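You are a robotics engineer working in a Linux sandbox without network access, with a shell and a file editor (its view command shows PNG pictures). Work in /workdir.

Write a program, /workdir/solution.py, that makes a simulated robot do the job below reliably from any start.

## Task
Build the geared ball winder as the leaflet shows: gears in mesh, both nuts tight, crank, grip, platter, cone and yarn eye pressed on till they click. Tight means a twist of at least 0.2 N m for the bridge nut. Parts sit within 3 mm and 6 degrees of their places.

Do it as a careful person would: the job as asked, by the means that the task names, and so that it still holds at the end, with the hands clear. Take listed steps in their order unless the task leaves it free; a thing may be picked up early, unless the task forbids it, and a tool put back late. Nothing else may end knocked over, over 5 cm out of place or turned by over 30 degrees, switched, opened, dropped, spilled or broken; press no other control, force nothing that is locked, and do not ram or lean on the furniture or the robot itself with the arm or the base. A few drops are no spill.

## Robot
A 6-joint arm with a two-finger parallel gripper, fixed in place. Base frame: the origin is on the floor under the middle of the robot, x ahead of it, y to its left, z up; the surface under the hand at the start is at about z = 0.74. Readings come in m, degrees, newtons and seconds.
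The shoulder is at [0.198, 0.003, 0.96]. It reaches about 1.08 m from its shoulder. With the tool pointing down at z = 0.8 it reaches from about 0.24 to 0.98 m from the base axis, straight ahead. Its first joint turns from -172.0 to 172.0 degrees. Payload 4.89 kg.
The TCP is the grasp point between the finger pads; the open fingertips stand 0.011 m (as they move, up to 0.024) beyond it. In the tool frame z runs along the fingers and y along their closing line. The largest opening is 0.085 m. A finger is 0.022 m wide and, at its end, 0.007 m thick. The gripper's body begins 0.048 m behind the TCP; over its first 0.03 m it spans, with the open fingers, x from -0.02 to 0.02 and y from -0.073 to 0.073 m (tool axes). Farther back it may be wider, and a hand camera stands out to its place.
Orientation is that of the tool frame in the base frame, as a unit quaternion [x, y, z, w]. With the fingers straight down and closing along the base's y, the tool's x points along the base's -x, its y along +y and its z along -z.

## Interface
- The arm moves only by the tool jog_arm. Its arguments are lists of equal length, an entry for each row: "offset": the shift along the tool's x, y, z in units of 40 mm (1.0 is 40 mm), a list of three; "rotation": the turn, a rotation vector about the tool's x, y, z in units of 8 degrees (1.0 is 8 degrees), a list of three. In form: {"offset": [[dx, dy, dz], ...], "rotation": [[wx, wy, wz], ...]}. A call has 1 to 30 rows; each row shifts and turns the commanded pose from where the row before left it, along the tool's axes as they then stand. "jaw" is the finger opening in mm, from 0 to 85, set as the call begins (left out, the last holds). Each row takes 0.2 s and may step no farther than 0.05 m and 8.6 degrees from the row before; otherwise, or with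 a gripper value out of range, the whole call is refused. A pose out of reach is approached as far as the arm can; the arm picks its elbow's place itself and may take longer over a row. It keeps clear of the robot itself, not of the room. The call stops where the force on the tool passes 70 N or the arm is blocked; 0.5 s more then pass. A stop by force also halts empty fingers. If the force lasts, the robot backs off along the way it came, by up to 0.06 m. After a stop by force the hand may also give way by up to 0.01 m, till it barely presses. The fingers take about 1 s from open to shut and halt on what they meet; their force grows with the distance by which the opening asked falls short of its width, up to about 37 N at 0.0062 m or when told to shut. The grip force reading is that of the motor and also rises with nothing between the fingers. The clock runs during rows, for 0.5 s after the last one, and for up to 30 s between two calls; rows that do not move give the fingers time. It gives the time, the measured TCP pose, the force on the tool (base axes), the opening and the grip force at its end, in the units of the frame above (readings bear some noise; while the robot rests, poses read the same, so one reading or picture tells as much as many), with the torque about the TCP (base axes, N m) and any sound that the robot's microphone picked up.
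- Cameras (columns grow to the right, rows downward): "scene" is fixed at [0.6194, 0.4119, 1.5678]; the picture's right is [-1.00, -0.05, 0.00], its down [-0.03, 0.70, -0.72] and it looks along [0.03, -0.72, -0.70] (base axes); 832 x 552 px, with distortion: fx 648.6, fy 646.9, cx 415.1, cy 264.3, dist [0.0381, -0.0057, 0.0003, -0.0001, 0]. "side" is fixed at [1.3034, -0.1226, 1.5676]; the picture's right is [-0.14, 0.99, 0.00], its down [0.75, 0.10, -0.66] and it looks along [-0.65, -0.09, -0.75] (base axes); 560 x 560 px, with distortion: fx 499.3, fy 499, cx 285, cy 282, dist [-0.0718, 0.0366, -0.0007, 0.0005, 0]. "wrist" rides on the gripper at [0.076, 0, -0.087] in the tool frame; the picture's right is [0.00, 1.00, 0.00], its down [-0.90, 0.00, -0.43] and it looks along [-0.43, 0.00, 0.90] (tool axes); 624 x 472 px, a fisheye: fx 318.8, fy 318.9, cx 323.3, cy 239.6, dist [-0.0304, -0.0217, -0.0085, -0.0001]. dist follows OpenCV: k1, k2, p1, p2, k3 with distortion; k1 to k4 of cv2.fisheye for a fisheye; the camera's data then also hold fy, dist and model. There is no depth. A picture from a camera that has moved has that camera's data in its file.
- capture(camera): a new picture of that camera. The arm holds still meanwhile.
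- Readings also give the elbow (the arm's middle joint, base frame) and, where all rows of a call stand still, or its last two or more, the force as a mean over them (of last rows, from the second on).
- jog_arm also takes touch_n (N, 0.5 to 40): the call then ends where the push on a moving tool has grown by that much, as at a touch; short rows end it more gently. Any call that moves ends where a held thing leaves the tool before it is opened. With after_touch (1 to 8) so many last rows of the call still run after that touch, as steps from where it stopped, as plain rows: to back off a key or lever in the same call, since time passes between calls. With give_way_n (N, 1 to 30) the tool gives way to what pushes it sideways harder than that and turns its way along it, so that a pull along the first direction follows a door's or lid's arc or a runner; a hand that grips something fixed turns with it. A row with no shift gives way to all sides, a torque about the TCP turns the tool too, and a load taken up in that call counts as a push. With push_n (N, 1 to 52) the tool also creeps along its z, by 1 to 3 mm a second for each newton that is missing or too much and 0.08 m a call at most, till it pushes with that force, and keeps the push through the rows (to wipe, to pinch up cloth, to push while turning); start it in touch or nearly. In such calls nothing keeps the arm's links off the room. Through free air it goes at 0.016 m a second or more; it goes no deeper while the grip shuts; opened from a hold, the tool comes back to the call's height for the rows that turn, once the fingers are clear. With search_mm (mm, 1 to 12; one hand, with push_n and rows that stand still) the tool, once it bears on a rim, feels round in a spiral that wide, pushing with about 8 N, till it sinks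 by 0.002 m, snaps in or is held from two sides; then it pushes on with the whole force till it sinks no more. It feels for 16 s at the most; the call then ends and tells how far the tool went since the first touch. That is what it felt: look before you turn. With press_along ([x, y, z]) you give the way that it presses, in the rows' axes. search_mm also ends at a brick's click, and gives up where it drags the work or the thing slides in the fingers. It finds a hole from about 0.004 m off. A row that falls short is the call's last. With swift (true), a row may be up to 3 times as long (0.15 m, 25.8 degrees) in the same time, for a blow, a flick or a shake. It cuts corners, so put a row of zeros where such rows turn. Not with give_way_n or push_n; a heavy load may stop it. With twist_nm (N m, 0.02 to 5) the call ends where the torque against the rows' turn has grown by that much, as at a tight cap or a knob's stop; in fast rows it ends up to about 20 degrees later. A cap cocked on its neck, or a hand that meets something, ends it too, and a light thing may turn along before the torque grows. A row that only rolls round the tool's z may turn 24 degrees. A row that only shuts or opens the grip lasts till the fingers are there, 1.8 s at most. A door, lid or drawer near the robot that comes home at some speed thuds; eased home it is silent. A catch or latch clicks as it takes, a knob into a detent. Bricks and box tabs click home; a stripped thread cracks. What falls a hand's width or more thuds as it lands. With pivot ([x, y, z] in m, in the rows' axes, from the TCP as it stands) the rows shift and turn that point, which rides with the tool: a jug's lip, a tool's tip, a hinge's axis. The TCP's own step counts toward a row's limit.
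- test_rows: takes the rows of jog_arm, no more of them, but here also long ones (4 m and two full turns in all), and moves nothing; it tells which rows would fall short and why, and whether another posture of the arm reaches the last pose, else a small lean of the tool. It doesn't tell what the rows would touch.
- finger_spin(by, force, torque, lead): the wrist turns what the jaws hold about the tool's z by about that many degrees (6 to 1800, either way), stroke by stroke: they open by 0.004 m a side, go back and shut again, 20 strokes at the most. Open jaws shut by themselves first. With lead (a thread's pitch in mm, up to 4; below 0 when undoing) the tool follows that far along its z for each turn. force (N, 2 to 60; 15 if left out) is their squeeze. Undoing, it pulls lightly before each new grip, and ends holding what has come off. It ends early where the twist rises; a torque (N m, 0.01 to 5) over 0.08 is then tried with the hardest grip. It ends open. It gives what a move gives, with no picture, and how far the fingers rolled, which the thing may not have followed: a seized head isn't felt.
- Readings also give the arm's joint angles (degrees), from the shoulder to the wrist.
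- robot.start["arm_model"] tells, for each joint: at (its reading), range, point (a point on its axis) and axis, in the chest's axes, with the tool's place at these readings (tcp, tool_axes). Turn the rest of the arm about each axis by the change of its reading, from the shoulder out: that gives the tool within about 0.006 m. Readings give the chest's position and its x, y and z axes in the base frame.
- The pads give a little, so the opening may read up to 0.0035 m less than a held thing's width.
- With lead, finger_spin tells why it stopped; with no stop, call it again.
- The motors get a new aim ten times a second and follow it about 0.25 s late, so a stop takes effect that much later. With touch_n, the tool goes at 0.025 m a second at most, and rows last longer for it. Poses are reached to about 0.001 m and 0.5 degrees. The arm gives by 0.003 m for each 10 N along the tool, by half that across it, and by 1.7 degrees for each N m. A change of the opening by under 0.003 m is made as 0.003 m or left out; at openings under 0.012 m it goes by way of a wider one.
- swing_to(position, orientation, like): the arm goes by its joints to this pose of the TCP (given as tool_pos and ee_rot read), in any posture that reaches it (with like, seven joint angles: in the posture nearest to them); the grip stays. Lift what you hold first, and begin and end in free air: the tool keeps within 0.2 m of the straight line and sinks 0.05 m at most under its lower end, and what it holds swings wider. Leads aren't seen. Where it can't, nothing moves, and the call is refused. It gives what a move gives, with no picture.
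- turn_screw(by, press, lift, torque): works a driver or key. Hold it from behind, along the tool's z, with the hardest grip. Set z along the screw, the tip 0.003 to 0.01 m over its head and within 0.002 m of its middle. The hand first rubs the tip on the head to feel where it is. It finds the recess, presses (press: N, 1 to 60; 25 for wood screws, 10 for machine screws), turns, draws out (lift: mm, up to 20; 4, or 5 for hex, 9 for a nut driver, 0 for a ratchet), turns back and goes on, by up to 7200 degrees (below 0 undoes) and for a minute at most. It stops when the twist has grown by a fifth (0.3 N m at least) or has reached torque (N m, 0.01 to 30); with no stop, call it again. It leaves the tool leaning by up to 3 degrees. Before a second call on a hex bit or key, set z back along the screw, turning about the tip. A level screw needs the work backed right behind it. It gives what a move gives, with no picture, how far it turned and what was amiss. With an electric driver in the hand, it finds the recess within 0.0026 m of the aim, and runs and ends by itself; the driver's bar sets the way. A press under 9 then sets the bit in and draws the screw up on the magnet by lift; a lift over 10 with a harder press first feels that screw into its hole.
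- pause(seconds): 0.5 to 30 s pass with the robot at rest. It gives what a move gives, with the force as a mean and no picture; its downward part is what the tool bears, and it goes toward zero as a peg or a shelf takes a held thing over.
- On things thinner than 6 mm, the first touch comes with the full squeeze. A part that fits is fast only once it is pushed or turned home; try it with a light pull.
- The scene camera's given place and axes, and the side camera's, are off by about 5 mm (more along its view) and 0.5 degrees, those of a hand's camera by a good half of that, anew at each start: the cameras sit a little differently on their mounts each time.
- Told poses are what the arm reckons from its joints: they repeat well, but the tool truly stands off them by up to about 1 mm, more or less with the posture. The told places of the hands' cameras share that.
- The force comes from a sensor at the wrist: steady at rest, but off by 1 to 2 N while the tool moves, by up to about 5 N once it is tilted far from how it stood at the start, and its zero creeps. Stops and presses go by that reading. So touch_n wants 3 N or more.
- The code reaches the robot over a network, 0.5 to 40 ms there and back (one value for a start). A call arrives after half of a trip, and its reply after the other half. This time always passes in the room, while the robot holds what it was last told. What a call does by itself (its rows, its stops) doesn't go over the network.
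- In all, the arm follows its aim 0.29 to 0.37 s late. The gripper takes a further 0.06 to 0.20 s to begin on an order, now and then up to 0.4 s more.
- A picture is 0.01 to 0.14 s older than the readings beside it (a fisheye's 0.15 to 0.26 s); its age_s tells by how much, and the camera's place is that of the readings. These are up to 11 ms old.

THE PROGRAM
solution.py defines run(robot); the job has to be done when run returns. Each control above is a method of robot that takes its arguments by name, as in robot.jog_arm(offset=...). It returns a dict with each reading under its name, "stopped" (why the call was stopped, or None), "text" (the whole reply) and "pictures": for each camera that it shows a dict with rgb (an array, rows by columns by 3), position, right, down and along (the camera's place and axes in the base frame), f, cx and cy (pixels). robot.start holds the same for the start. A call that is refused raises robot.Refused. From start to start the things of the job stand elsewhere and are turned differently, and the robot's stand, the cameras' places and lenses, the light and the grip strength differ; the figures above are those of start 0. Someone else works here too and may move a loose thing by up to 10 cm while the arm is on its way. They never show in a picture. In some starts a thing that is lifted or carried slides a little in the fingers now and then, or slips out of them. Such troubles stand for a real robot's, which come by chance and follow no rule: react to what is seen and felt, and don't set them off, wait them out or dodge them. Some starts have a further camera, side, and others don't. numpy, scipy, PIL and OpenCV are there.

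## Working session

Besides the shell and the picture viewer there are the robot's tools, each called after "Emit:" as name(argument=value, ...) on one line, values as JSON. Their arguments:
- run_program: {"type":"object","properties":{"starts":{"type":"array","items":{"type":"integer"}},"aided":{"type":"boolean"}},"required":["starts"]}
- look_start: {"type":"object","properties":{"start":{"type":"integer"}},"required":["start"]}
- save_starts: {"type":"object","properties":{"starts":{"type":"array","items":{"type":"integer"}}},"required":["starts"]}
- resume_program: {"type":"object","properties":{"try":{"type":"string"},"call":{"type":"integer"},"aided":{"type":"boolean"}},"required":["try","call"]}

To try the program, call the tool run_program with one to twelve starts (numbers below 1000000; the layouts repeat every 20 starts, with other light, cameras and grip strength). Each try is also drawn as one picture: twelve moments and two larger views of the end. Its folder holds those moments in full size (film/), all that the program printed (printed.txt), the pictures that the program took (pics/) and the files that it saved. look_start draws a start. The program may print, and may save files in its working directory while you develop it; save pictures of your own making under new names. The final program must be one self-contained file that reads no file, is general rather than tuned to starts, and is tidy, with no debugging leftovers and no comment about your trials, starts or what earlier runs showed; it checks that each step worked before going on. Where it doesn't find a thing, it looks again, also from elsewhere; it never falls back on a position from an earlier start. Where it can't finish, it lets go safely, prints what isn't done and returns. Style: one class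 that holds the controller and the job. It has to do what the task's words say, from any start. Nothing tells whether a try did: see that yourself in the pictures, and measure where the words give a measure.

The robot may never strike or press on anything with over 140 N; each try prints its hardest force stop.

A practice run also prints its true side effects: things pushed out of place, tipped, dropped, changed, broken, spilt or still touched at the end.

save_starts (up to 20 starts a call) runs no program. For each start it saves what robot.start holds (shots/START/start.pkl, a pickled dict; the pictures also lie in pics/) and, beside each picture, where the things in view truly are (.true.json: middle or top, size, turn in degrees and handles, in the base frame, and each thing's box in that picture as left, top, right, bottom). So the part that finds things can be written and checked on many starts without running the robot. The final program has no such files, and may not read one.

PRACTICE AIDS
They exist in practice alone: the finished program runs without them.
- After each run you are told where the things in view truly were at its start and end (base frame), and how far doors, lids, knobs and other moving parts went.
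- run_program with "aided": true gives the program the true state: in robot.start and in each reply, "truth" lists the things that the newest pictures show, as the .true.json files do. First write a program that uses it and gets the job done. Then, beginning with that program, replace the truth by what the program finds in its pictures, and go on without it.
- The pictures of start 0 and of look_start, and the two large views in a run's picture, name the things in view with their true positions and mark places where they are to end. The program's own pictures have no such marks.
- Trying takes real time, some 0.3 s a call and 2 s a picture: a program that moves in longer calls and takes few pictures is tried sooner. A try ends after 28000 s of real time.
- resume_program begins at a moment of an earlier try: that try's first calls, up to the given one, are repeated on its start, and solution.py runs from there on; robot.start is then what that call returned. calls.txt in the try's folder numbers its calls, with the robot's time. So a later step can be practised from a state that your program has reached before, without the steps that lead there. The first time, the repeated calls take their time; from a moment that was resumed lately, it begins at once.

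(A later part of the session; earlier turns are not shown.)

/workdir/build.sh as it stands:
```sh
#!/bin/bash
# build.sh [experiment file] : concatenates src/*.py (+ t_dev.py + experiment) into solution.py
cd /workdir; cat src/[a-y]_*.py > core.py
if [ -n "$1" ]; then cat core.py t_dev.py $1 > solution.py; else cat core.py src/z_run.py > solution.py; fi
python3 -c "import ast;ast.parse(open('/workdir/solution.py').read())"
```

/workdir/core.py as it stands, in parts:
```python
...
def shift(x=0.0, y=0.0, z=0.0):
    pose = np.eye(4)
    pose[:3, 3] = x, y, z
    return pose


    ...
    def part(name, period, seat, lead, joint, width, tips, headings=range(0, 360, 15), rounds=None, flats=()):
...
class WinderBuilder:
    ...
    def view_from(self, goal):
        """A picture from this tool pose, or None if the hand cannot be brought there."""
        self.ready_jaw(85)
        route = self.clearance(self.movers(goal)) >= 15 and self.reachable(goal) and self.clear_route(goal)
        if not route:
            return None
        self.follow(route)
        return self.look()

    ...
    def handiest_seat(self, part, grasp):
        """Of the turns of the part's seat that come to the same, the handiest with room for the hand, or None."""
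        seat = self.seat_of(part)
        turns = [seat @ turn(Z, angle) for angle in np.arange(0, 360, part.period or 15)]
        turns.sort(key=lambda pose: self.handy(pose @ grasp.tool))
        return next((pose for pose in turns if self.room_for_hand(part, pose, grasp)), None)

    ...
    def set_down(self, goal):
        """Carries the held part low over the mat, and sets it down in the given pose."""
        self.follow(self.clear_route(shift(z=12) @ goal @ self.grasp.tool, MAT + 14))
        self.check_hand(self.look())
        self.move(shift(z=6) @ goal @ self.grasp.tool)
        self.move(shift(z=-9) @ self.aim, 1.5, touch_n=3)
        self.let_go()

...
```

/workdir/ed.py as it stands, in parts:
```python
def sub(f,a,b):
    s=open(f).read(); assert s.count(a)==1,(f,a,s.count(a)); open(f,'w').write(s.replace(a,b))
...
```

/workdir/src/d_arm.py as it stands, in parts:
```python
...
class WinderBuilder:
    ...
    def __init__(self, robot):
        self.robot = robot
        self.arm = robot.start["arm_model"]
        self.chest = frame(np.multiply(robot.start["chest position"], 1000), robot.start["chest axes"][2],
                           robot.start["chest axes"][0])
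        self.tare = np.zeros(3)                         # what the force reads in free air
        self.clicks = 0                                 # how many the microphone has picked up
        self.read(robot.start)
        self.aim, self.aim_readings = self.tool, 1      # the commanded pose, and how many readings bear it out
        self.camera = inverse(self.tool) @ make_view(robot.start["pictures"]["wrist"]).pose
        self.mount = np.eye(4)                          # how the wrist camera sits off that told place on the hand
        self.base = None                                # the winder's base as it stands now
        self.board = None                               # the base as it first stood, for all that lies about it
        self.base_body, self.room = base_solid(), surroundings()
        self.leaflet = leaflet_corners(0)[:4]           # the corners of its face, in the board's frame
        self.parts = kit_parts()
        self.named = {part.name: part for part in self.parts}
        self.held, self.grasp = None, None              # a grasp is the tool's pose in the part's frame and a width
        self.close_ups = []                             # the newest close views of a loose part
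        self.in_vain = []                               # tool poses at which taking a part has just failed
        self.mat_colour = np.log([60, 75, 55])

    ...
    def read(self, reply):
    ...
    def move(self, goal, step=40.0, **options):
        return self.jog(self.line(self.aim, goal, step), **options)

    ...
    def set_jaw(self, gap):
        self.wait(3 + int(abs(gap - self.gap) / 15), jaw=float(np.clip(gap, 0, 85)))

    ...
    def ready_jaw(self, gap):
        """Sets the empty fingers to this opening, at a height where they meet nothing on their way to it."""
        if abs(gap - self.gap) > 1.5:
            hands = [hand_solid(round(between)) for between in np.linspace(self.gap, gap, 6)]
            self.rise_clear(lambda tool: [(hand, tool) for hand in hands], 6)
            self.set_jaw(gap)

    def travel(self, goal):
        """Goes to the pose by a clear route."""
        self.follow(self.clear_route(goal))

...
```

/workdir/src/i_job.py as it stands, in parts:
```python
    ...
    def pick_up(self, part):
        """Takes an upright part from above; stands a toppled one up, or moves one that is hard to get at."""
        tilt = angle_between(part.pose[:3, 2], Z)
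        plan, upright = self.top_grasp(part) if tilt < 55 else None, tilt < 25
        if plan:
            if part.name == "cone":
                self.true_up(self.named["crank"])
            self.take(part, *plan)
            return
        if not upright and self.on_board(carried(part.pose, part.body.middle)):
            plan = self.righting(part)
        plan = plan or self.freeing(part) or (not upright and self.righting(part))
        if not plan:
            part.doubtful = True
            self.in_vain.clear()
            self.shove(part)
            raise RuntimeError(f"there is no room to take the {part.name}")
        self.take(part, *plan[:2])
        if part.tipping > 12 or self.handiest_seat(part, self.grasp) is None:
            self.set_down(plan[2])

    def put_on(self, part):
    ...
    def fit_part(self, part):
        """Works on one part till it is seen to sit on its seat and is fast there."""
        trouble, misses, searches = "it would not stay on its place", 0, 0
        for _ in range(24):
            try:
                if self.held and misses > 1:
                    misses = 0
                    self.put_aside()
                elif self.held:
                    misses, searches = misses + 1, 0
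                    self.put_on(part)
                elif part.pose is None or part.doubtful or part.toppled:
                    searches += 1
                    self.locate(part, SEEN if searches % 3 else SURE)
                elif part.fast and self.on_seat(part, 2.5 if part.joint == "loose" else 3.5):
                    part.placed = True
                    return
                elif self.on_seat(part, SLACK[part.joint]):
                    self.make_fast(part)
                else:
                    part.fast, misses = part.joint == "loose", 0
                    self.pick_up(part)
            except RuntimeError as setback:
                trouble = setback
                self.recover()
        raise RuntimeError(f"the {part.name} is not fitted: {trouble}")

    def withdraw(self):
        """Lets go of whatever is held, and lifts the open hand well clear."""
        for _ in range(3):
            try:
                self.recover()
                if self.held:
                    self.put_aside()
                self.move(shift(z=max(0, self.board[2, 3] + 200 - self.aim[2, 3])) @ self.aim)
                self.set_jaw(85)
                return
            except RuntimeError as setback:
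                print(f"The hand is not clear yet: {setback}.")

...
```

```bash
cd /workdir && cat tr.sh ev2.sh dr.sh ev.sh; cat t_dev.py x4.py x8.py; cat ed.py
```

```text
#!/bin/bash
# tr.sh RUN part [n] : condensed trace of one part
awk -v P="> fit_part $2" 'index($0,P)==1{p=1} p' runs/$1/log.txt | grep -v -e '^>' -e capture -e 'jog_ar1 ' -e "'jaw': 85}" -e '^< spot' -e '^< locate' -e '^< recover' -e '^< align' -e '^< take' -e '^< let_go' | sed "s/'press_along': [^]]*]//; s/jog_ar/j/; s/; the commanded pose.*//; s/'s line, as far.*//" | cut -c1-${W:-140} | tail -n +${4:-1} | head -${3:-60}
#!/bin/bash
# results and captures after the drop of a part: ev2.sh RUN part [n]
awk "/DROP $2/{f=1} f&&/^< fit_part/{print;exit} f" runs/$1/log.txt | grep -e '^<' -e capture -e '!!' | grep -v -e '< align' -e '< recover' -e '< let_go' -e '< take' -e '< locate [0-9]' | cut -c1-${W:-140} | tr '\n' ' ' | sed 's/ capture//g; s/ </\n</g; s/  */ /g' | cut -c1-190| head -${3:-30}
#!/bin/bash
# drops and what came of them
for r in "$@"; do echo "=== $r"; python3 - runs/$r/log.txt <<'P'
import re,sys
L=open(sys.argv[1]).read()
for seg in L.split('> fit_part ')[1:]:
    if 'DROP' in seg or 'left the tool' in seg or '< fit_part RAISED' in seg or seg.count('RAISED')>1:
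        ok='ok ' if re.search(r'< fit_part \d',seg) else 'FAIL'
        i=max(seg.find('DROP'),0); c=re.findall(r'< confirm \d+s True ([\d.]+) \[(.*?)\] tilt([\d.]+).*?belief \[(.*?)\] tilt(\w+)',seg[i:])
        f=lambda s:','.join(str(round(float(x))) for x in s.split())
        first=f'sc{c[0][0]} at {f(c[0][1])} tilt {float(c[0][2]):.0f}/{c[0][4]} err {f(c[0][3])}' if c else 'not found'
        ev=[x[:34] for x in re.findall(r"RAISED \w+\(['\"](.*)",seg[i:])][1:]
        print(ok,seg.split('\n')[0],re.search(r'#(\d+)',seg[i:]).group(0),first,f"F{seg[i:].count('< confirm')} f{seg[i:].count('> freeing')} r{seg[i:].count('> righting')}",'|'.join(dict.fromkeys(ev))[:110])
P
done
#!/bin/bash
# unusual events of runs
for r in "$@"; do echo "=== $r"; grep -e RAISED -e search_mm -e 'left the tool' -e press_from -e put_aside -e freeing -e 'doubt True' -e 'click [0-9]*s False' -e heard -e Traceback runs/$r/log.txt | grep -v "'heard': 'snap'" | sed "s/'press_along': [^]]*]//" | cut -c1-${W:-190} | head -${N:-12}; done

import pickle,time,traceback,json,os,functools
np.set_printoptions(precision=2,suppress=True,linewidth=200)
LOG=open('log.txt','w',buffering=1)
def log(*a): print(*a,file=LOG)
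NAMES={'gear bridge':'bridge','bridge spacer':'spacer','bridge nut':'nut','guide pillar':'pillar','winder crank':'crank','crank grip':'grip','cone platter':'platter','winding cone':'cone','yarn eye':'eye'}
TESTS_UNCOUNTED=0; TOOLS=open('tools.txt','w',buffering=1)
class Proxy:
    def __init__(s,r): s.r=r; s.start=r.start; s.Refused=r.Refused; s.n=0; s.b=None; s.truth={}; s.verbose=False
    def __getattr__(s,k):
        def f(**a):
            t0=time.time(); o=getattr(s.r,k)(**a); s.n+=1
            if 'truth' in o: s.truth=o['truth']
            if k=='test_rows':
                s.n-=TESTS_UNCOUNTED
                if 'would fall short' in o: log('  test:',o['would fall short'][:90])
                return o
            if k=='capture': log(f'  #{s.n} capture'); print(s.n,s.b.gap,*s.b.tool.ravel().round(6),file=TOOLS); return o
            opts={x:(np.round(y,2).tolist() if isinstance(y,list) else y) for x,y in a.items() if x not in('offset','rotation')}
            p=np.multiply(o['tool_pos'],1000)
            if s.b is not None and s.b.base is not None: p=carried(inverse(s.b.base),p)
            extra={x:y for x,y in o.items() if not x.startswith('stopped') and x not in('stopped','text','clock','tool_pos','ee_rot','contact_force','torque','finger_gap','finger_force','joint angles','elbow','chest position','chest axes','pictures','truth','mean force',"joints allow a turn about the tool's z of")}
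            log(f"  #{s.n} t{o['clock']:.0f} {k[:6]}{len(a.get('offset',[]))} {opts or ''} p{p.round(1)} F{np.round(o.get('mean force',o['contact_force']),1)} g{o['finger_gap']*1000:.1f}",(o['stopped'] or '')[:150].replace('the force on the tool changed by as much as was asked; the commanded pose now lies on the row','TOUCH'),extra or '',f'{time.time()-t0:.0f}s' if time.time()-t0>3 else '')
            return o
        return f
def rel(b,pose):
    q=inverse(b.base)@pose; return f'{q[:3,3].round(2)} tilt{angle_between(q[:3,2],Z):.1f} yaw{heading(q[:3,0]):.1f}'
def true_of(b,part,pose=None):
    pose=part.pose if pose is None else pose
    ts=[t for t in b.robot.truth if NAMES.get(t['name'],t['name'])==part.name and 'centre' in t]
    if not ts or pose is None: return ''
    c=carried(pose,part.body.middle); t=min(ts,key=lambda t:length(np.multiply(t['centre'],1000)-c))
    return f"TRUE-belief {(np.multiply(t['centre'],1000)-c).round(1)} tilt{t.get('tilt')} yaw{wrapped(t.get('yaw',0)+135):.0f} z{t.get('foot_top_z')}"
_agree=agreement
def traced(name,after=None):
    f=getattr(WinderBuilder,name)
    @functools.wraps(f)
    def g(self,*a,**k):
        t=time.time(); log(f'> {name}',*[x.name for x in a if isinstance(x,Record) and hasattr(x,'name')])
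        try: r=f(self,*a,**k)
        except Exception as e: log(f'< {name} RAISED {e!r}',SUP) if not hasattr(e,'told') else 0; e.told=1; SUP.clear(); raise
        log(f'< {name} {time.time()-t:.0f}s',after(self,r,*a) if after else '',f'sup {" ".join(SUP)}' if SUP else ''); SUP.clear(); return r
    setattr(WinderBuilder,name,g)
def hand_note(b,r,view):
    p=b.held; v=Record(**{**vars(view),'covers':view.covers[:1]}); q=inverse(b.grasp.tool)
    return f'in_hand {q[:3,3].round(2)} axis{q[:3,2].round(3)} x{heading(q[:3,0]):.1f} sup {_es([v],p.body,b.tool@q):.2f} {true_of(b,p,b.tool@q)} n{len(SUP)}{SUP.clear() or ""}'
TRACE=dict(calibrate=lambda b,r:f'{b.base[:3,3]} {heading(b.base[:3,0]):.2f} {difference(np.eye(4),b.mount)}',
 survey=lambda b,r:''.join(f'\n   {p.name} '+(rel(b,p.pose)+' '+true_of(b,p) if p.pose is not None else 'NONE') for p in b.parts),
 spot=lambda b,r,p,*a:' '.join(f'{x[0]:.2f}' for x in r[:4])+' '+(rel(b,r[0][1]) if r else ''),
 confirm=lambda b,r,p,g:f'{r[0]>SEEN} {r[0]:.2f} {rel(b,r[1])} {true_of(b,p,r[1])}',
 find_leaflet=lambda b,r:(f'{b.room["leaflet"].corners.min(0)} {b.room["leaflet"].corners.max(0)} best {max(SUP,default=0)}',SUP.clear())[0],locate=None,take=None,check_hand=hand_note,align=lambda b,r,v:f'{b.base[:3,3]} {heading(b.base[:3,0]):.2f}',hover=None,let_go=None,top_grasp=lambda b,r,*a:r and r[1],
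 insert=lambda b,r,seat,*a:f'over {b.over(seat):.1f} {rel(b,b.held_pose())}',press_till_click=lambda b,r,p,f:f'{p.fast}',press_from_above=None,put_aside=None,shove=lambda b,r,p:r,
 check_seat=lambda b,r,p,*a:f'doubt {p.doubtful} off {difference(b.seat_of(p),p.pose)[:3].round(1)} turned {turned_from(p,p.pose,b.seat_of(p)):.1f} {rel(b,p.pose)} {true_of(b,p)}',recover=None,close_on=None,
 true_up=lambda b,r,p:f'{rel(b,p.pose)} {true_of(b,p)}',refit_placed=lambda b,r,v,p:(f'{p.name} {rel(b,p.pose)} {SUP[0]} {max(SUP)} n{len(SUP)}',SUP.clear())[0],
 fit_part=lambda b,r,p:save(b,p.name) or '',
 righting=lambda b,r,p:r and f'{r[1]} leans {angle_between((p.pose@r[0].tool)[:3,2],-Z):.0f} {angle_between((r[2]@r[0].tool)[:3,2],-Z):.0f} cost {r[0].cost:.1f} {rel(b,r[2])}',freeing=lambda b,r,p:r and f'w{r[0].width} o{r[1]} lean {angle_between((p.pose@r[0].tool)[:3,2],-Z):.0f} cost {r[0].cost:.1f} {rel(b,r[2])}')
for k,v in TRACE.items(): traced(k,v)
_jog=WinderBuilder.jog; AIM=open('aim.txt','w',buffering=1)
def jog(self,poses,**o):
    a,k=self.aim,self.aim_readings; r=_jog(self,poses,**o)
    if not r and 'push_n' not in o: print(self.robot.n,k,round(length((poses[-1]-a)[:3,3]),1),*self.tool[:3,3].round(0),*(self.tool-poses[-1])[:3,3].round(2),*(self.aim-poses[-1])[:3,3].round(2),round(length(self.force),1),round(length(difference(self.tool,poses[-1])[3:]),2),file=AIM)
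    return r
WinderBuilder.jog=jog
_es=edge_support; SUP=[]
def edge_support(*a,**k):
    import sys
    r=_es(*a,**k); c=sys._getframe(1).f_code.co_name
    if c not in('agreement','<lambda>'): SUP.append(f'{r:.2f}')
    return r
def save(b,tag):
    st={k:v for k,v in vars(b).items() if k not in('robot','reply','base_body','named','close_ups')}
    st['parts']=[{k:v for k,v in vars(p).items() if k in('pose','placed','toppled','doubtful','fast')} for p in b.parts]; st['held']=None if b.held is None else [p is b.held for p in b.parts].index(True)
    pickle.dump(st,open(f'ck_{b.robot.n}.pkl','wb')); log(f'== checkpoint {b.robot.n} {tag}')
def builder(robot):
    px=Proxy(robot)
    if robot.start.get('clock',0)>0:
        cfg=open('/workdir/resume.txt').read().split(); st=pickle.load(open(f'/workdir/runs/{cfg[0]}/ck_{cfg[1]}.pkl','rb'))
        s0=pickle.load(open('/workdir/shots/0/start.pkl','rb')); px.start=s0; b=WinderBuilder(px); px.n=int(cfg[-1])
        parts,held=st.pop('parts'),st.pop('held'); vars(b).update(st)
        for p,d in zip(b.parts,parts): vars(p).update(d)
        b.held=None if held is None else b.parts[held]; px.b=b; b.read(robot.start)
        if len(cfg)>2: b.lose_aim()
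        return b,True
    b=WinderBuilder(px); px.b=b; return b,False
def run(robot):
    b,resumed=builder(robot)
    try:
        if not resumed:
            b.calibrate(); b.survey(); save(b,'survey')
        for p in b.parts:
            if not p.placed: b.fit_part(p)
        for n in 'cone','eye': b.true_up(b.named[n])
        print('built')
    except Exception: log(traceback.format_exc()); print(traceback.format_exc()[-100:])
    b.withdraw()
import random
_travel=WinderBuilder.travel; DROP=Record(rng=None,done=set(),p=0.75,only=None)
def travel(self,goal,**o):
    import sys
    p=self.held
    if p is not None and sys._getframe(1).f_code.co_name=='hover' and id(p) not in DROP.done and length((goal-self.aim)[:2,3])>40:
        DROP.done.add(id(p))
        if (DROP.rng.random()<DROP.p or p.name=='pillar') and (not DROP.only or p.name in DROP.only):
            d=DROP.rng.uniform(15,150); jog0=self.jog
            def jog(rows,**k):
                del self.jog
                far=[length((r-goal)[:2,3]) for r in rows]; up=max(r[2,3] for r in rows)
                i=next(i for i,(f,r) in enumerate(zip(far,rows)) if f<d+25 and (r[2,3]>up-1 or f<1))
                a=rows[i-1] if i else self.aim
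                if i>1: self.jog(rows[:i-1])
                if p.name=='pillar':
                    self.jog(rows[max(i-1,0):i+1]); q=shift(z=30)@self.aim; ax=level(DROP.rng.uniform(0,360)); c=shift(*q[:3,3])
                    self.move(q); self.move(c@turn(ax,DROP.rng.uniform(12,25))@inverse(c)@q); log('!! DROP pillar at',carried(inverse(self.base),self.held_pose()[:3,3]).round())
                    self.set_jaw(30); self.set_jaw(0); self.move(q); return 'left (forced)'
                log(f'!! DROP {p.name} at',carried(inverse(self.base),self.held_pose(rows[i])[:3,3]).round())
                self.jog(rows[max(i-1,0):i+1],jaw=min(85,self.gap+9)); self.wait(3); self.set_jaw(0)
                return 'left (forced)'
            self.jog=jog
    return _travel(self,goal,**o)
WinderBuilder.travel=travel
def run(robot):
    b,resumed=builder(robot)
    cfg=open('/workdir/drop.txt').read().split('\n'); DROP.p=float(cfg[0].split()[0]); DROP.only=cfg[1].split(',') if cfg[1] else None
    try:
        if not resumed:
            b.calibrate(); b.survey(); save(b,'survey')
        for k,p in enumerate(b.parts):
            DROP.rng=random.Random(int(cfg[0].split()[1])*100003+int(b.board[0,3]/3)*1009+int(b.board[1,3]/3)*31+k)
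            if not p.placed: b.fit_part(p)
        for n in 'cone','eye': b.true_up(b.named[n])
        print('built')
    except Exception: log(traceback.format_exc()); print(traceback.format_exc()[-100:])
    b.withdraw()
def sub(f,a,b):
    s=open(f).read(); assert s.count(a)==1,(f,a,s.count(a)); open(f,'w').write(s.replace(a,b))
def between(f,a,b,new):
    s=open(f).read(); i=s.index(a); j=s.index(b,i) if b else len(s); open(f,'w').write(s[:i]+new+s[j:])
```

```bash
cd /workdir && cat src/a_geom.py
```

```text
"""Builds the geared ball winder from the parts on the kit board.

Parts are found in the pictures by matching solid models of them. Lengths are in millimetres and
angles in degrees; a pose is a 4 x 4 matrix in the robot's base frame unless its name says otherwise.
"""
import itertools
from functools import lru_cache
from operator import itemgetter
from types import SimpleNamespace as Record

import cv2
import numpy as np
from scipy.spatial import ConvexHull
from scipy.spatial.transform import Rotation

X, Y, Z = np.eye(3)
first_of = itemgetter(0)


# ---------------------------------------------------------------- poses

def unit(v):
    v = np.asarray(v, float)
    return v / (np.linalg.norm(v, axis=-1, keepdims=True) + 1e-12)


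def shift(x=0.0, y=0.0, z=0.0):
    pose = np.eye(4)
    pose[:3, 3] = x, y, z
    return pose


def turn(axis, angle=1.0):
    pose = np.eye(4)
    pose[:3, :3] = Rotation.from_rotvec(np.multiply(axis, angle), degrees=True).as_matrix()
    return pose


def frame(origin, z_axis, x_hint):
    z_axis = unit(z_axis)
    y_axis = unit(np.cross(z_axis, x_hint))
    pose = shift(*origin)
    pose[:3, :3] = np.column_stack([np.cross(y_axis, z_axis), y_axis, z_axis])
    return pose


def inverse(pose):
    return np.linalg.inv(pose)


def carried(pose, points):
    return np.asarray(points, float) @ pose[:3, :3].T + pose[:3, 3]


def nudged(pose, step):
    """The pose shifted by step[:3] and turned by step[3:], both along its own axes."""
    return pose @ shift(*step[:3]) @ turn(step[3:])


def difference(a, b):
    """The step that nudges pose a into pose b."""
    step = inverse(a) @ b
    return np.r_[step[:3, 3], Rotation.from_matrix(step[:3, :3]).as_rotvec(degrees=True)]


def heading(v):
    return float(np.degrees(np.arctan2(v[1], v[0])))


def level(angle):
    return turn(Z, angle)[:3, 0]


def wrapped(angle, period=360.0):
    return (angle + period / 2) % period - period / 2


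def angle_between(a, b):
    return float(np.degrees(np.arccos(np.clip(unit(a) @ unit(b), -1, 1))))


def length(v):
    return float(np.linalg.norm(v))


# ---------------------------------------------------------------- solids

def lathe(*profile, at=(0, 0), sides=40):
    """Corner points of a convex turned piece; the profile lists (radius, height)."""
    a = np.arange(sides) * 2 * np.pi / sides
    return np.vstack([np.c_[at[0] + r * np.cos(a), at[1] + r * np.sin(a), np.full(sides, z)] for r, z in profile])


def peg(radius, low, high, bevel=0.0, at=(0, 0)):
    return lathe((radius, low), (radius, high - bevel), (radius - bevel, high), at=at)


def block(xs, ys, zs):
    return np.array(list(itertools.product(xs, ys, zs)), float)


def level_grid(half_length, half_width, spacing):
    x, y = np.meshgrid(*(np.arange(-half, half + 1, spacing) for half in (half_length, half_width)))
    return np.dstack([x, y, 0 * x])


def around(piece, count):
    return [carried(turn(Z, 360 * k / count), piece) for k in range(count)]


def solid(pieces, holes=(), spacing=1.2):
    """A union of convex pieces with points along its edges. A hole is (x, y, z, radius, +1 or -1 for its face)."""
    hulls = [ConvexHull(piece) for piece in pieces]
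    planes = [np.unique(hull.equations.round(5), axis=0) for hull in hulls]
    body = Record(pieces=[hull.points[hull.vertices] for hull in hulls], planes=np.vstack(planes),
                  starts=np.cumsum([0] + [len(p) for p in planes[:-1]]))
    edges = []
    for index, hull in enumerate(hulls):
        face, corner = np.nonzero(hull.neighbors > np.arange(len(hull.neighbors))[:, None])
        n1, n2 = hull.equations[face, :3], hull.equations[hull.neighbors[face, corner], :3]
        a, b = (hull.points[hull.simplices[face, (corner + k) % 3]] for k in (1, 2))
        bend = np.sum(n1 * n2, axis=1)
        counts = np.maximum(1, np.rint(np.linalg.norm(b - a, axis=1) / spacing)).astype(int) * (bend < 0.99999)
        i = np.repeat(np.arange(len(a)), counts)
        share = (np.arange(len(i)) - (np.cumsum(counts) - counts)[i] + 0.5) / counts[i]
        points = a[i] + (b - a)[i] * share[:, None]
        exposed = np.all(np.delete(piece_distances(body, points), index, axis=1) > 0.1, axis=1)
        edges.append(np.c_[points, unit(b - a)[i], n1[i], n2[i], bend[i] < 0.6][exposed])
    for x, y, z, radius, side in holes:
        radial = lathe((1, 0), sides=int(9 * radius / spacing))
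        normal = np.tile(side * Z, (len(radial), 1))
        edges.append(np.c_[radius * radial + (x, y, z), np.cross(Z, radial), normal, normal, np.ones(len(radial))])
    edges = np.random.default_rng(0).permutation(np.vstack(edges))
    body.points, body.tangents, body.left, body.right = np.split(edges[:, :12], 4, axis=1)
    body.sharp = edges[:, 12] > 0
    body.corners = np.vstack(body.pieces)
    cores = [piece.mean(axis=0) for piece in body.pieces]
    body.probes = np.vstack([body.corners[::1 + len(body.corners) // 300], body.points[:250], cores])
    body.centre = np.average(cores, axis=0, weights=[hull.volume for hull in hulls])
    body.middle = (body.corners.min(axis=0) + body.corners.max(axis=0)) / 2
    body.radius = np.linalg.norm(body.corners - body.middle, axis=1).max()
    return body


def piece_distances(body, points):
    """How far each point lies outside each piece (a lower bound; negative inside)."""
    return np.maximum.reduceat(points @ body.planes[:, :3].T + body.planes[:, 3], body.starts, axis=1)


def distance_between(body, pose, other, other_pose, far):
    """About how far two bodies are apart, up to far; negative if they overlap."""
    relative = inverse(other_pose) @ pose
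    if piece_distances(other, carried(relative, [body.middle])).min() > body.radius + far:
        return far
    inward = piece_distances(body, carried(inverse(relative), [other.middle])).min()
    if inward > other.radius + far:
        return far
    return min(far, piece_distances(other, carried(relative, body.probes)).min(),
               piece_distances(body, carried(inverse(relative), other.probes)).min())


def lowest(body, pose):
    return carried(pose, body.corners)[:, 2].min()


def hidden(body, points, eye):
    """Which points the body hides from the eye, all in the body's frame."""
    near = points @ body.planes[:, :3].T + body.planes[:, 3] + 0.08
    far = body.planes[:, :3] @ eye + body.planes[:, 3]
    crossing = near / np.where(near == far, 1e-9, near - far)
    enter = np.where(near > 0, np.where(far < 0, crossing, 2.0), 0.0)
    leave = np.where((near <= 0) & (far > 0), crossing, 1.0)
    return np.any(np.maximum.reduceat(enter, body.starts, axis=1) < np.minimum.reduceat(leave, body.starts, axis=1),
                  axis=1)


def visible_edges(body, eye, limit):
    """Edge points that the eye sees, their tangents, and whether they lie on a contour or a hole's rim."""
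    sight = unit(eye - body.points)
    left, right = np.sum(body.left * sight, axis=1), np.sum(body.right * sight, axis=1)
    contour = (left * right < 0) | ((left == right) & (left > 0.4))
    chosen = np.flatnonzero(contour | (body.sharp & (np.maximum(left, right) > 0.15)))[:2 * limit]
    chosen = chosen[~hidden(body, body.points[chosen], eye)][:limit]
    return body.points[chosen], body.tangents[chosen], contour[chosen]


# ---------------------------------------------------------------- cameras

def make_view(picture):
    axes = np.column_stack([picture["right"], picture["down"], picture["along"]])
    pose = shift(*np.multiply(picture["position"], 1000))
    pose[:3, :3] = Rotation.from_matrix(axes).as_matrix()
    return Record(rgb=np.asarray(picture["rgb"], np.float32), pose=pose, fisheye=picture.get("model") == "fisheye",
                  focal=np.array([picture["f"], picture.get("fy", picture["f"])]),
                  centre=np.array([picture["cx"], picture["cy"]]), dist=np.asarray(picture.get("dist", np.zeros(5))),
                  covers=[])


def to_pixels(view, local):
    """Pixels of points given in the camera's frame."""
    xy, depth, k = local[..., :2], local[..., 2:], view.dist
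    if view.fisheye:
        radius = np.linalg.norm(xy, axis=-1, keepdims=True) + 1e-9
        theta = np.arctan2(radius, depth)
        t = np.minimum(theta, 1.25) ** 2
        xy = xy / radius * theta * (1 + t * (k[0] + t * (k[1] + t * (k[2] + t * k[3]))))
    else:
        xy = xy / np.maximum(depth, 1.0)
        t = np.minimum(np.sum(xy * xy, axis=-1, keepdims=True), 1.0)
        xy = xy * (1 + t * (k[0] + t * (k[1] + t * k[4])))
    return xy * view.focal + view.centre


def project(view, points):
    return to_pixels(view, carried(inverse(view.pose), points))


def in_picture(view, pixels, margin=4):
    inside = np.all((pixels > margin) & (pixels < np.array(view.rgb.shape[1::-1]) - 1 - margin), axis=-1)
    if view.fisheye:
        inside &= np.linalg.norm((pixels - view.centre) / view.focal, axis=-1) < 1.0
    return inside


def sample(image, pixels):
    return cv2.remap(image, np.asarray(pixels, np.float32), None, cv2.INTER_LINEAR, borderMode=cv2.BORDER_REPLICATE)


# ---------------------------------------------------------------- fitting models to edges

def match_edges(view, body, pose, reach, limit=350):
    """Pairs the body's visible edge points with picture edges up to reach pixels across them."""
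    local = inverse(view.pose) @ pose
    points, tangents, contour = visible_edges(body, inverse(local)[:3, 3], limit)
    pixels = to_pixels(view, carried(local, points))
    along = to_pixels(view, carried(local, points + 0.1 * tangents)) - pixels
    keep = in_picture(view, pixels)
    for cover, cover_pose in view.covers:
        into = inverse(cover_pose)
        keep &= ~hidden(cover, carried(into @ pose, points), carried(into, view.pose[:3, 3]))
    if keep.sum() < 8:
        return None
    points, pixels, along, contour = points[keep], pixels[keep], unit(along[keep]), contour[keep]
    across = along[:, ::-1] * (1, -1)
    steps = np.arange(-reach - 1.5, reach + 1.6, 0.5)
    line = pixels[:, None] + steps[:, None] * across[:, None]
    profile = sum(sample(view.rgb, line + k * along[:, None]) for k in (-1, 0, 1)) / 3
    slope = np.linalg.norm(profile[:, 3:] - profile[:, :-3], axis=2)
    before, here, after = slope[:, :-2], slope[:, 1:-1], slope[:, 2:]
    places = (steps[3:] + steps[:-3])[1:-1] / 2
    merit = np.sqrt(np.minimum(here, 50)) * np.exp(-(places / reach) ** 2) * ((here >= before) & (here > after))
    best = np.arange(len(points)), merit.argmax(axis=1)
    offset = places[best[1]] + np.clip(0.25 * (after - before) / (2 * here - before - after + 1e-6), -0.25, 0.25)[best]
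    target = pixels + offset[:, None] * across
    ends = sample(view.rgb, target[:, None] + np.array([-1.5, 1.5])[:, None] * along[:, None])
    askew = np.linalg.norm(ends[:, 0] - ends[:, 1], axis=1) / 2
    weight = np.clip((here[best] - 2.5 - askew) / (3 + 0.05 * ends.mean(axis=(1, 2))), 0, 1) * (merit[best] > 0)
    weight *= np.clip(2.5 - 4 * askew / (here[best] + 1), 0, 1)
    return Record(points=points, across=across, target=target, offset=offset, weight=weight, contour=contour)


def edge_rows(view, match, pose_of, size):
    """Misfit across the matched edges and its slopes for a camera-frame pose that depends on size numbers."""
    def misfit(step):
        return np.sum((match.target - to_pixels(view, carried(pose_of(step), match.points))) * match.across, axis=1)
    base = misfit(np.zeros(size))
    return base, np.column_stack([(base - misfit(0.01 * e)) / 0.01 for e in np.eye(size)])


def robust_step(rows, scale, pull, spread):
    """A reweighted least-squares step from (misfit, slopes, weight) rows and a prior that pulls with that spread."""
    misfit, slopes, weight = (np.concatenate(column) for column in zip(*rows))
    prior = 1 / np.square(spread)
    step = np.zeros(len(prior))
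    for _ in range(4):
        w = weight / (1 + ((misfit - slopes @ step) / scale) ** 2) / (2 * scale) ** 2
        step = np.linalg.solve((slopes.T * w) @ slopes + np.diag(prior), slopes.T @ (w * misfit) + prior * pull)
    return step


def fit_pose(views, body, guess, spread, pivot=None, reaches=(6, 4, 3, 2, 2)):
    """Shifts and turns the guess about the pivot (the body's middle, if none is given) till the model's edges lie on
    the pictures' edges. The spread tells how far it may be off in each of its six ways."""
    if pivot is None:
        pivot = shift(*carried(guess, body.middle))
    rest, total = inverse(pivot) @ guess, np.zeros(6)
    for reach in reaches:
        rows = []
        for view in views:
            match = match_edges(view, body, nudged(pivot, total) @ rest, reach)
            if match:
                seen = inverse(view.pose) @ pivot
                rows.append((*edge_rows(view, match, lambda s: nudged(seen, total + s) @ rest, 6), match.weight))
        if rows:
            total = total + robust_step(rows, reach / 4, -total, np.add(spread, 1e-4))
    return nudged(pivot, total) @ rest


def edge_support(views, body, pose, tolerance=1.0):
    """The share of the model's contour that the pictures bear out."""
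    matches = [m for m in (match_edges(view, body, pose, 2) for view in views) if m]
    hits = [np.sqrt(m.weight[m.contour]) * np.exp(-(m.offset[m.contour] / tolerance) ** 2 / 2) for m in matches]
    return float(np.concatenate(hits).mean()) if sum(map(len, hits)) else 0.0
```

```bash
cd /workdir && W=130 ./ev2.sh 034_start0 nut 70 | grep -v -e '< spot' -e '< top_grasp' | cut -c1-150 | head -50
```

```text
!! DROP nut at [ 1. 54. 44.]
< hover RAISED RuntimeError('the arm was stopped on its way (left (forced))') [] #427 #431
< confirm 18s True 0.67 [-19.46 54.2 13.61] tilt90.1 yaw89.8 
< righting 9s None 
< freeing 40s None 
< righting 8s None 
< shove 2s False #436 #440
< confirm 9s True 0.61 [-19.73 54.11 13.76] tilt90.6 yaw85.4 
< righting 8s None 
< freeing 33s None 
< righting 8s None 
< shove 1s False #445 #449
< confirm 10s True 0.62 [-19.62 54.02 13.65] tilt90.2 yaw89.4 #453 #457 #461
< confirm 11s True 0.62 [-19.32 54.13 12.84] tilt93.5 yaw84.3 #473 #477
< confirm 11s True 0.61 [-19.17 54.04 12.57] tilt94.3 yaw58.8 #481 #485 #489 #493 #497 #501 #505 #509 #513 #517 #521 #525
< confirm 22s True 0.61 [-19.82 53.98 13.68] tilt90.4 yaw-89.3 #537 #541
< confirm 17s False 0.28 [ -12.88 -357.15 -9.32] tilt100.7 yaw-71.8 #545 #549
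< confirm 20s True 0.65 [-19.7 54.26 12.1 ] tilt90.5 yaw86.0 #553 #557 #561 #565 #569 #573 #577 #581 #585 #589 #593 #597 #601 #605 #609 #613 #617 #621
< confirm 21s True 0.52 [-40.88 54.18 13.57] tilt90.0 yaw89.4 #665 #669
< confirm 21s False 0.27 [ 112.3 -410.78 -15.24] tilt88.3 yaw-12.6 #674 #678
< confirm 12s False 0.35 [ 243.18 -447.37 -16.49] tilt93.3 yaw-14.5 
< righting 16s None 
< freeing 87s None 
< righting 16s None 
< shove 14s True #690 #694
< confirm 25s True 0.70 [-23.23 63.06 13.87] tilt91.2 yaw82.2 
< righting 18s None 
< freeing 80s None 
< righting 11s None 
< shove 25s True #706 #710
< confirm 17s True 0.54 [-22. 88.07 -6.91] tilt91.2 yaw82.7 
< righting 7s None 
< freeing 2s w16 o32 lean 1 cost 10.7 [-192.94 -6.15 -6.91] tilt91.2 yaw112.7 #715
< close_on 16s sup 0.58 #721
< check_hand 1s in_hand [ 3.08 -7.97 20.24] axis[ 0.01 1. -0. ] x179.3 sup 0.58 n43 #725
< check_hand 3s in_hand [ 3.1 -7.97 20.34] axis[ 0.01 1. -0. ] x179.2 sup 0.62 n127 #734 #738
< confirm 19s True 0.66 [-192.92 -5.72 -7.1 ] tilt90.5 yaw119.5 #742 #746 #750
< confirm 16s True 0.67 [-193.72 -5.27 -9.16] tilt90.0 yaw119.6 #762 #766
< confirm 14s True 0.69 [-192.87 -5.81 -7.16] tilt90.2 yaw119.6 
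< righting 4s 43 leans 45 45 cost 7.0 [-199.87 -10.15 -20.76] tilt0.0 yaw104.9 #775
< close_on 16s sup 0.65 #781
< check_hand 1s in_hand [10.38 0.59 27.24] axis[-0.72 -0.01 -0.7 ] x-149.7 sup 0.68 n43 #785
< check_hand 1s in_hand [10.31 0.66 27.37] axis[-0.71 -0.01 -0.7 ] x-150.3 sup 0.64 n43 #796 #800
< confirm 8s True 0.77 [-199.83 -9.17 -20.76] tilt0.0 yaw89.8 
< close_on 10s sup 0.78 #811
< check_hand 1s in_hand [-0.78 0.01 28.79] axis[ 0. 0. -1.] x-151.4 sup 0.69 n43 #815
< check_hand 1s in_hand [-0.74 0.04 28.78] axis[ 0. 0. -1.] x-150.6 sup 0.70 n43 
< hover 10s 
< insert 4s over 6.1 [10.03 55.73 28.67] tilt0.4 yaw90.1 #825
```

```bash
cd /workdir && cp -r src src_bak6 && cat > e6.py <<'E'
from ed import *
sub('src/i_job.py','''        if part.tipping > 12 or self.handiest_seat(part, self.grasp) is None:
            self.set_down(plan[2])
''','''        self.set_down(plan[2])
''')
sub('src/i_job.py','for _ in range(24):','for _ in range(36):')
sub('src/i_job.py','''        """Lets go of whatever is held, and lifts the open hand well clear."""''','''        """Lets go of whatever is held, and takes the open hand back to where it started."""''')
sub('src/i_job.py','''                self.move(shift(z=max(0, self.board[2, 3] + 200 - self.aim[2, 3])) @ self.aim)
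                self.set_jaw(85)
''','''                self.ready_jaw(85)
                self.travel(self.home)
''')
sub('src/d_arm.py','''        self.aim, self.aim_readings''','''        self.home = self.tool
        self.aim, self.aim_readings''') if 0 else None
sub('src/d_arm.py','''        self.read(robot.start)
''','''        self.read(robot.start)
        self.home = self.tool
''')
E
python3 e6.py; cat d20.py d28.py ov.py; ./ev2.sh 034_start10 crank 30 | cut -c1-170
```

```text
"""replays the first confirm after each drop: d20.py run [part]"""
exec(open('/workdir/ov.py').read())
def ringlk(V,p,q):
    o=[]
    for v in V:
        patch=patch_around(v,carried(q,p.body.middle),p.body.radius+3); m=silhouette(v,p.body,q,patch); k=np.ones((5,5),np.uint8); r=cv2.dilate(m,k,iterations=2)-cv2.dilate(m,k)
        o.append(likeness(sample(v.tints,patch.pixels),p.tint)[r>0].mean())
    return np.mean(o)
ims=[]
for run in [a for a in sys.argv[1:] if a[0]=='0']:
    L=open(f'runs/{run}/log.txt').read(); only=[a for a in sys.argv[1:] if a[0]!='0']
    for m in re.finditer(r'!! DROP (.*) at \[(.*)\]',L):
        if only and m.group(1).split()[0] not in only: continue
        cs=[int(x) for x in re.findall(r'#(\d+) capture',L[m.start():])][:2]; b=ck(run,cs[0]); p=next(q for q in b.parts if q.name==m.group(1) and not q.placed); p.toppled=True
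        V=[b.among_placed(cap(run,n,b)) for n in cs]; c=carried(b.base,[float(x) for x in m.group(2).split()]); t=time.time()
        r=b.spot(p,V,c,(130,130))
        print(run,p.name,f'{time.time()-t:.0f}s',[(round(s,2),carried(inverse(b.base)@q,p.body.middle).round().tolist(),round(angle_between(q[:3,2],Z)),round(float(ringlk(V,p,q)),2)) for s,q in r[:2]])
        ims+=[crop(v,carried(r[0][1],p.body.middle) if r and r[0][0]>.4 else c,p.body.radius+45,300,[(p.body,r[0][1])] if r else []) for v in V]
cv2.imwrite('v/a.png',grid(ims+[ims[0]*0]*(-len(ims)%4),4))
exec(open('/workdir/ov.py').read())
run=sys.argv[1]; ims=[]
for n in map(int,sys.argv[2:]):
    b=ck(run,n); v=cap(run,n,b); im=np.uint8(v.rgb[...,::-1]).copy(); cv2.putText(im,str(n),(5,20),0,0.7,(0,0,255),2); ims.append(im)
while len(ims)%3: ims.append(ims[0]*0)
cv2.imwrite('v/a.png',np.vstack([np.hstack(ims[i:i+3]) for i in range(0,len(ims),3)]))
"""ov.py run ck part x y z tilt? : overlay helper"""
exec(open('/workdir/dev.py').read())
def ck(run,n=None):
    fs=sorted(glob.glob(f'/workdir/runs/{run}/ck_*.pkl'),key=lambda f:int(f.split('ck_')[1][:-4])); f=fs[-1] if n is None else [f for f in fs if int(f.split('ck_')[1][:-4])<=n][-1]
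    st=pickle.load(open(f,'rb')); b=WinderBuilder(Record(start=pickle.load(open('/workdir/shots/0/start.pkl','rb')),test_rows=lambda **k:{}))
    for p,d in zip(b.parts,st.pop('parts')): vars(p).update(d)
    st.pop('held'); st.pop('in_hand',0); vars(b).update(st); b.room=b.room if isinstance(b.room,dict) else dict(zip(('board','table','stand','leaflet'),b.room))
    if 'leaflet' not in st:
        c=b.room['leaflet'].corners; lo=c[c[:,2]<0]; hi=c[c[:,2]>0]; lo=lo[np.argsort(lo[:,1])[:2]]; hi=hi[np.argsort(hi[:,1])[:2]]; b.leaflet=np.vstack([lo[np.argsort(lo[:,0])],hi[np.argsort(-hi[:,0])]])
    return b
def cap(run,n,b,gap=85):
    v=load_view(pic.files(run)[n],b.mount,gap); tint_picture(v,b.mat_colour)
    if os.path.exists(f'/workdir/runs/{run}/tools.txt'):
        r=[l.split() for l in open(f'/workdir/runs/{run}/tools.txt') if l.split()[0]==str(n)][0]
        v.tool=np.array(r[2:],float).reshape(4,4); v.told=v.tool@b.camera; v.pose=v.told@b.mount; v.covers=[(hand_solid(round(float(r[1])),False),v.tool)]
    blank_out(v,b.base,carried(b.board,b.leaflet))
    return v
def caps_before(run,text,k=2,last=True):
    L=open(f'/workdir/runs/{run}/log.txt').read(); i=L.rindex(text) if last else L.index(text)
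    return [int(x) for x in re.findall(r'#(\d+) capture',L[:i])][-k:]
!! DROP crank at [ 87. -10. 64.]
< hover RAISED RuntimeError('the arm was stopped on its way (left (forced))') [] #550 #554
< spot 99s 0.26 0.24 0.21 0.00 [ 37.89 -61.13 68.04] tilt103.6 yaw-167.5 
< confirm 104s False 0.26 [ 37.89 -61.13 68.04] tilt103.6 yaw-167.5 #558 #562 #566
< spot 130s 0.29 0.24 0.22 0.18 [90.85 -6.62 53.82] tilt90.6 yaw-28.6 #570 #574
< spot 113s 0.42 0.35 0.06 0.00 [76.03 12.92 24.7 ] tilt175.5 yaw-30.5 
< confirm 122s False 0.35 [74.37 14.02 9.52] tilt0.0 yaw-30.5 #578 #582 #586 #590 #594 #598 #602 #606 #610 #614 #618 #622
< spot 11s 0.45 0.38 0.33 0.25 [215.17 160.33 23.39] tilt107.5 yaw147.6 #626 #630
< spot 5s 0.16 0.08 0.00 [305.05 285.05 16.3 ] tilt102.2 yaw61.1 
< confirm 20s False 0.16 [305.05 285.05 16.3 ] tilt102.2 yaw61.1 #634 #638
< spot 15s 0.27 0.26 0.25 0.15 [ 96.23 -401.64 -29.03] tilt0.0 yaw119.2 
< confirm 27s False 0.27 [ 96.23 -401.64 -29.03] tilt0.0 yaw119.2 #642 #646
< spot 16s 0.30 0.23 0.01 0.00 [ -18.16 -401.22 -24.11] tilt4.7 yaw127.7 
< confirm 31s False 0.30 [ -18.16 -401.22 -24.11] tilt4.7 yaw127.7 #650 #654 #658 #662 #666 #670 #674 #723 #727 #731 #735 #739 #743 #747 #751 #755 #759 #763 #767 #771 #77
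< spot 14s 0.39 0.21 0.20 0.15 [ 61.63 337.19 -2.04] tilt141.2 yaw147.6 
< confirm 0s False 0.00 [ 61.63 337.19 -2.04] tilt141.2 yaw147.6 
< locate RAISED LookupError('the crank was not found') [] 
```

```bash
cd /workdir && ./build.sh x4.py && OMP_NUM_THREADS=1 python3 d28.py 034_start10 550 554 570 574 562 566 && cat dev.py | head -70
```

```text
import sys,pickle,json,time
sys.path.insert(0,'/workdir')
exec(open('/workdir/core.py').read())
from scipy.spatial import cKDTree
np.set_printoptions(precision=2,suppress=True,linewidth=170)
def crop(view,Xc,half,N=400,draw=(),gain=1.4):
    Xc=np.asarray(Xc,float); F=frame(view.pose[:3,3],Xc-view.pose[:3,3],view.pose[:3,0]); D=length(Xc-view.pose[:3,3])
    g=np.linspace(-half,half,N); gx,gy=np.meshgrid(g,g)
    m=project(view,carried(F,np.dstack([gx,gy,gx*0+D]))).astype(np.float32)
    im=cv2.remap(view.rgb[:,:,::-1].copy(),m,None,cv2.INTER_CUBIC)
    im=(255*(im.clip(0,255)/255.)**(1/gain)).astype(np.uint8)
    for body,pose in draw:
        pts,_,con=visible_edges(body,carried(inverse(pose),view.pose[:3,3]),1500)
        q=carried(inverse(F)@pose,pts); q=(q[:,:2]/q[:,2:]*D+half)/(2*half)*(N-1)
        for (x,y),c in zip(q,con): cv2.circle(im,(int(x*16),int(y*16)),14,(255,0,255) if c else (255,255,0),-1,cv2.LINE_AA,4)
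    return im
def grid(ims,n):
    ims=list(ims)
    while len(ims)%n: ims.append(ims[0]*0)
    return np.vstack([np.hstack(ims[i:i+n]) for i in range(0,len(ims),n)])
def shape_fit(make,par,free,views,pose,spread,cam=False,its=(5,4,3,2,2,2)):
    """dev: fits pose, shape numbers and (cam) the camera's mount"""
    par=dict(par); mount=np.eye(4); raw=[v.pose.copy() for v in views]
    for reach in its:
        body=make(**par); moved=[]
        for k in free:
            b=make(**{**par,k:par[k]+0.1}); moved.append((b,cKDTree(np.c_[b.points,3*abs(b.tangents)])))
        own=cKDTree(body.points); rows=[]
        for v,r in zip(views,raw):
            v.pose=r@mount; m=match_edges(v,body,pose,reach,900)
            if not m: continue
            f=lambda s: inverse(nudged(v.pose,s[6:]))@shift(*pose[:3,3]+s[:3])@turn(s[3:6])@shift(*-pose[:3,3])@pose
            e,J=edge_rows(v,m,f,12); tg=body.tangents[own.query(m.points)[1]]
            for b,t in moved:
                d=b.points[t.query(np.c_[m.points,3*abs(tg)])[1]]-m.points; d-=tg*np.sum(d*tg,1,keepdims=True); d[np.linalg.norm(d,axis=1)>0.25]=0
                J=np.c_[J,np.sum((project(v,carried(pose,m.points+d))-project(v,carried(pose,m.points)))*m.across,1)/0.1]
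            rows.append((e,J,m.weight))
        s=robust_step(rows,reach/4,np.zeros(12+len(free)),np.r_[np.add(spread,1e-4),[3,3,3,.5,.5,.5] if cam else [1e-4]*6,[.5]*len(free)])
        pose=shift(*pose[:3,3]+s[:3])@turn(s[3:6])@shift(*-pose[:3,3])@pose; mount=nudged(mount,s[6:12])
        for k,d in zip(free,s[12:]): par[k]=round(float(par[k]+d),2)
    for v,r in zip(views,raw): v.pose=r@mount
    return pose,par,mount
def unpack(d):
    return Record(rgb=d['rgb'].astype(np.float32),pose=d['pose'],told=d['told'],focal=d['focal'],centre=d['centre'],dist=d['dist'],fisheye=d['fisheye'],covers=[(hand_solid(85,False),d['tool'])],hand=hand_solid(85,False))
NAMES={'gear bridge':'bridge','bridge spacer':'spacer','bridge nut':'nut','guide pillar':'pillar','winder crank':'crank','crank grip':'grip','cone platter':'platter','winding cone':'cone','yarn eye':'eye'}
import glob
def dataset():
    out={}
    for f in sorted(glob.glob('/workdir/runs/00[89]_start*/survey.pkl')):
        n=int(f.split('start')[1].split('/')[0]); d=pickle.load(open(f,'rb'))
        tr=d.get('truth') or json.load(open(f'/workdir/shots/{n%20}/pics/000_scene.true.json'))['things']
        out[n]=Record(base=d['base'],cal=[unpack(v) for v in d['cal']],survey=[unpack(v) for v in d['survey']],
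            truth=[Record(name=NAMES.get(t['name'],t['name']),centre=np.array(t['centre'])*1000,yaw=t.get('yaw'),tilt=t.get('tilt')) for t in tr if 'centre' in t])
    return out
def best_view(views,X):
    return min(views,key=lambda v:angle_between(X-v.pose[:3,3],carried(v.pose,(0,-30,250))-v.pose[:3,3]))
import re,os,pic
from PIL import Image
def load_view(f,mount,gap=85):
    d=json.load(open(f[:-4]+'.json')); d['rgb']=np.asarray(Image.open(f).convert('RGB')); v=make_view(d); v.told=v.pose; v.pose=v.told@mount
    v.tool=v.told@inverse(CAMERA@turn(Z,90)); v.covers=[(hand_solid(gap,False),v.tool)]; return v
def layout_truth(n):
    out={}
    for f in glob.glob(f'/workdir/shots/{n%20}/pics/*.true.json'):
        for t in json.load(open(f))['things']:
            if 'centre' in t: out[t['name'],tuple(t['centre'])]=Record(name=NAMES.get(t['name'],t['name']),centre=np.array(t['centre'])*1000,yaw=t.get('yaw'),tilt=t.get('tilt'))
    return list(out.values())
def dataset2(pattern='0*'):
    out={}
    for run in sorted(glob.glob(f'/workdir/runs/{pattern}')):
```

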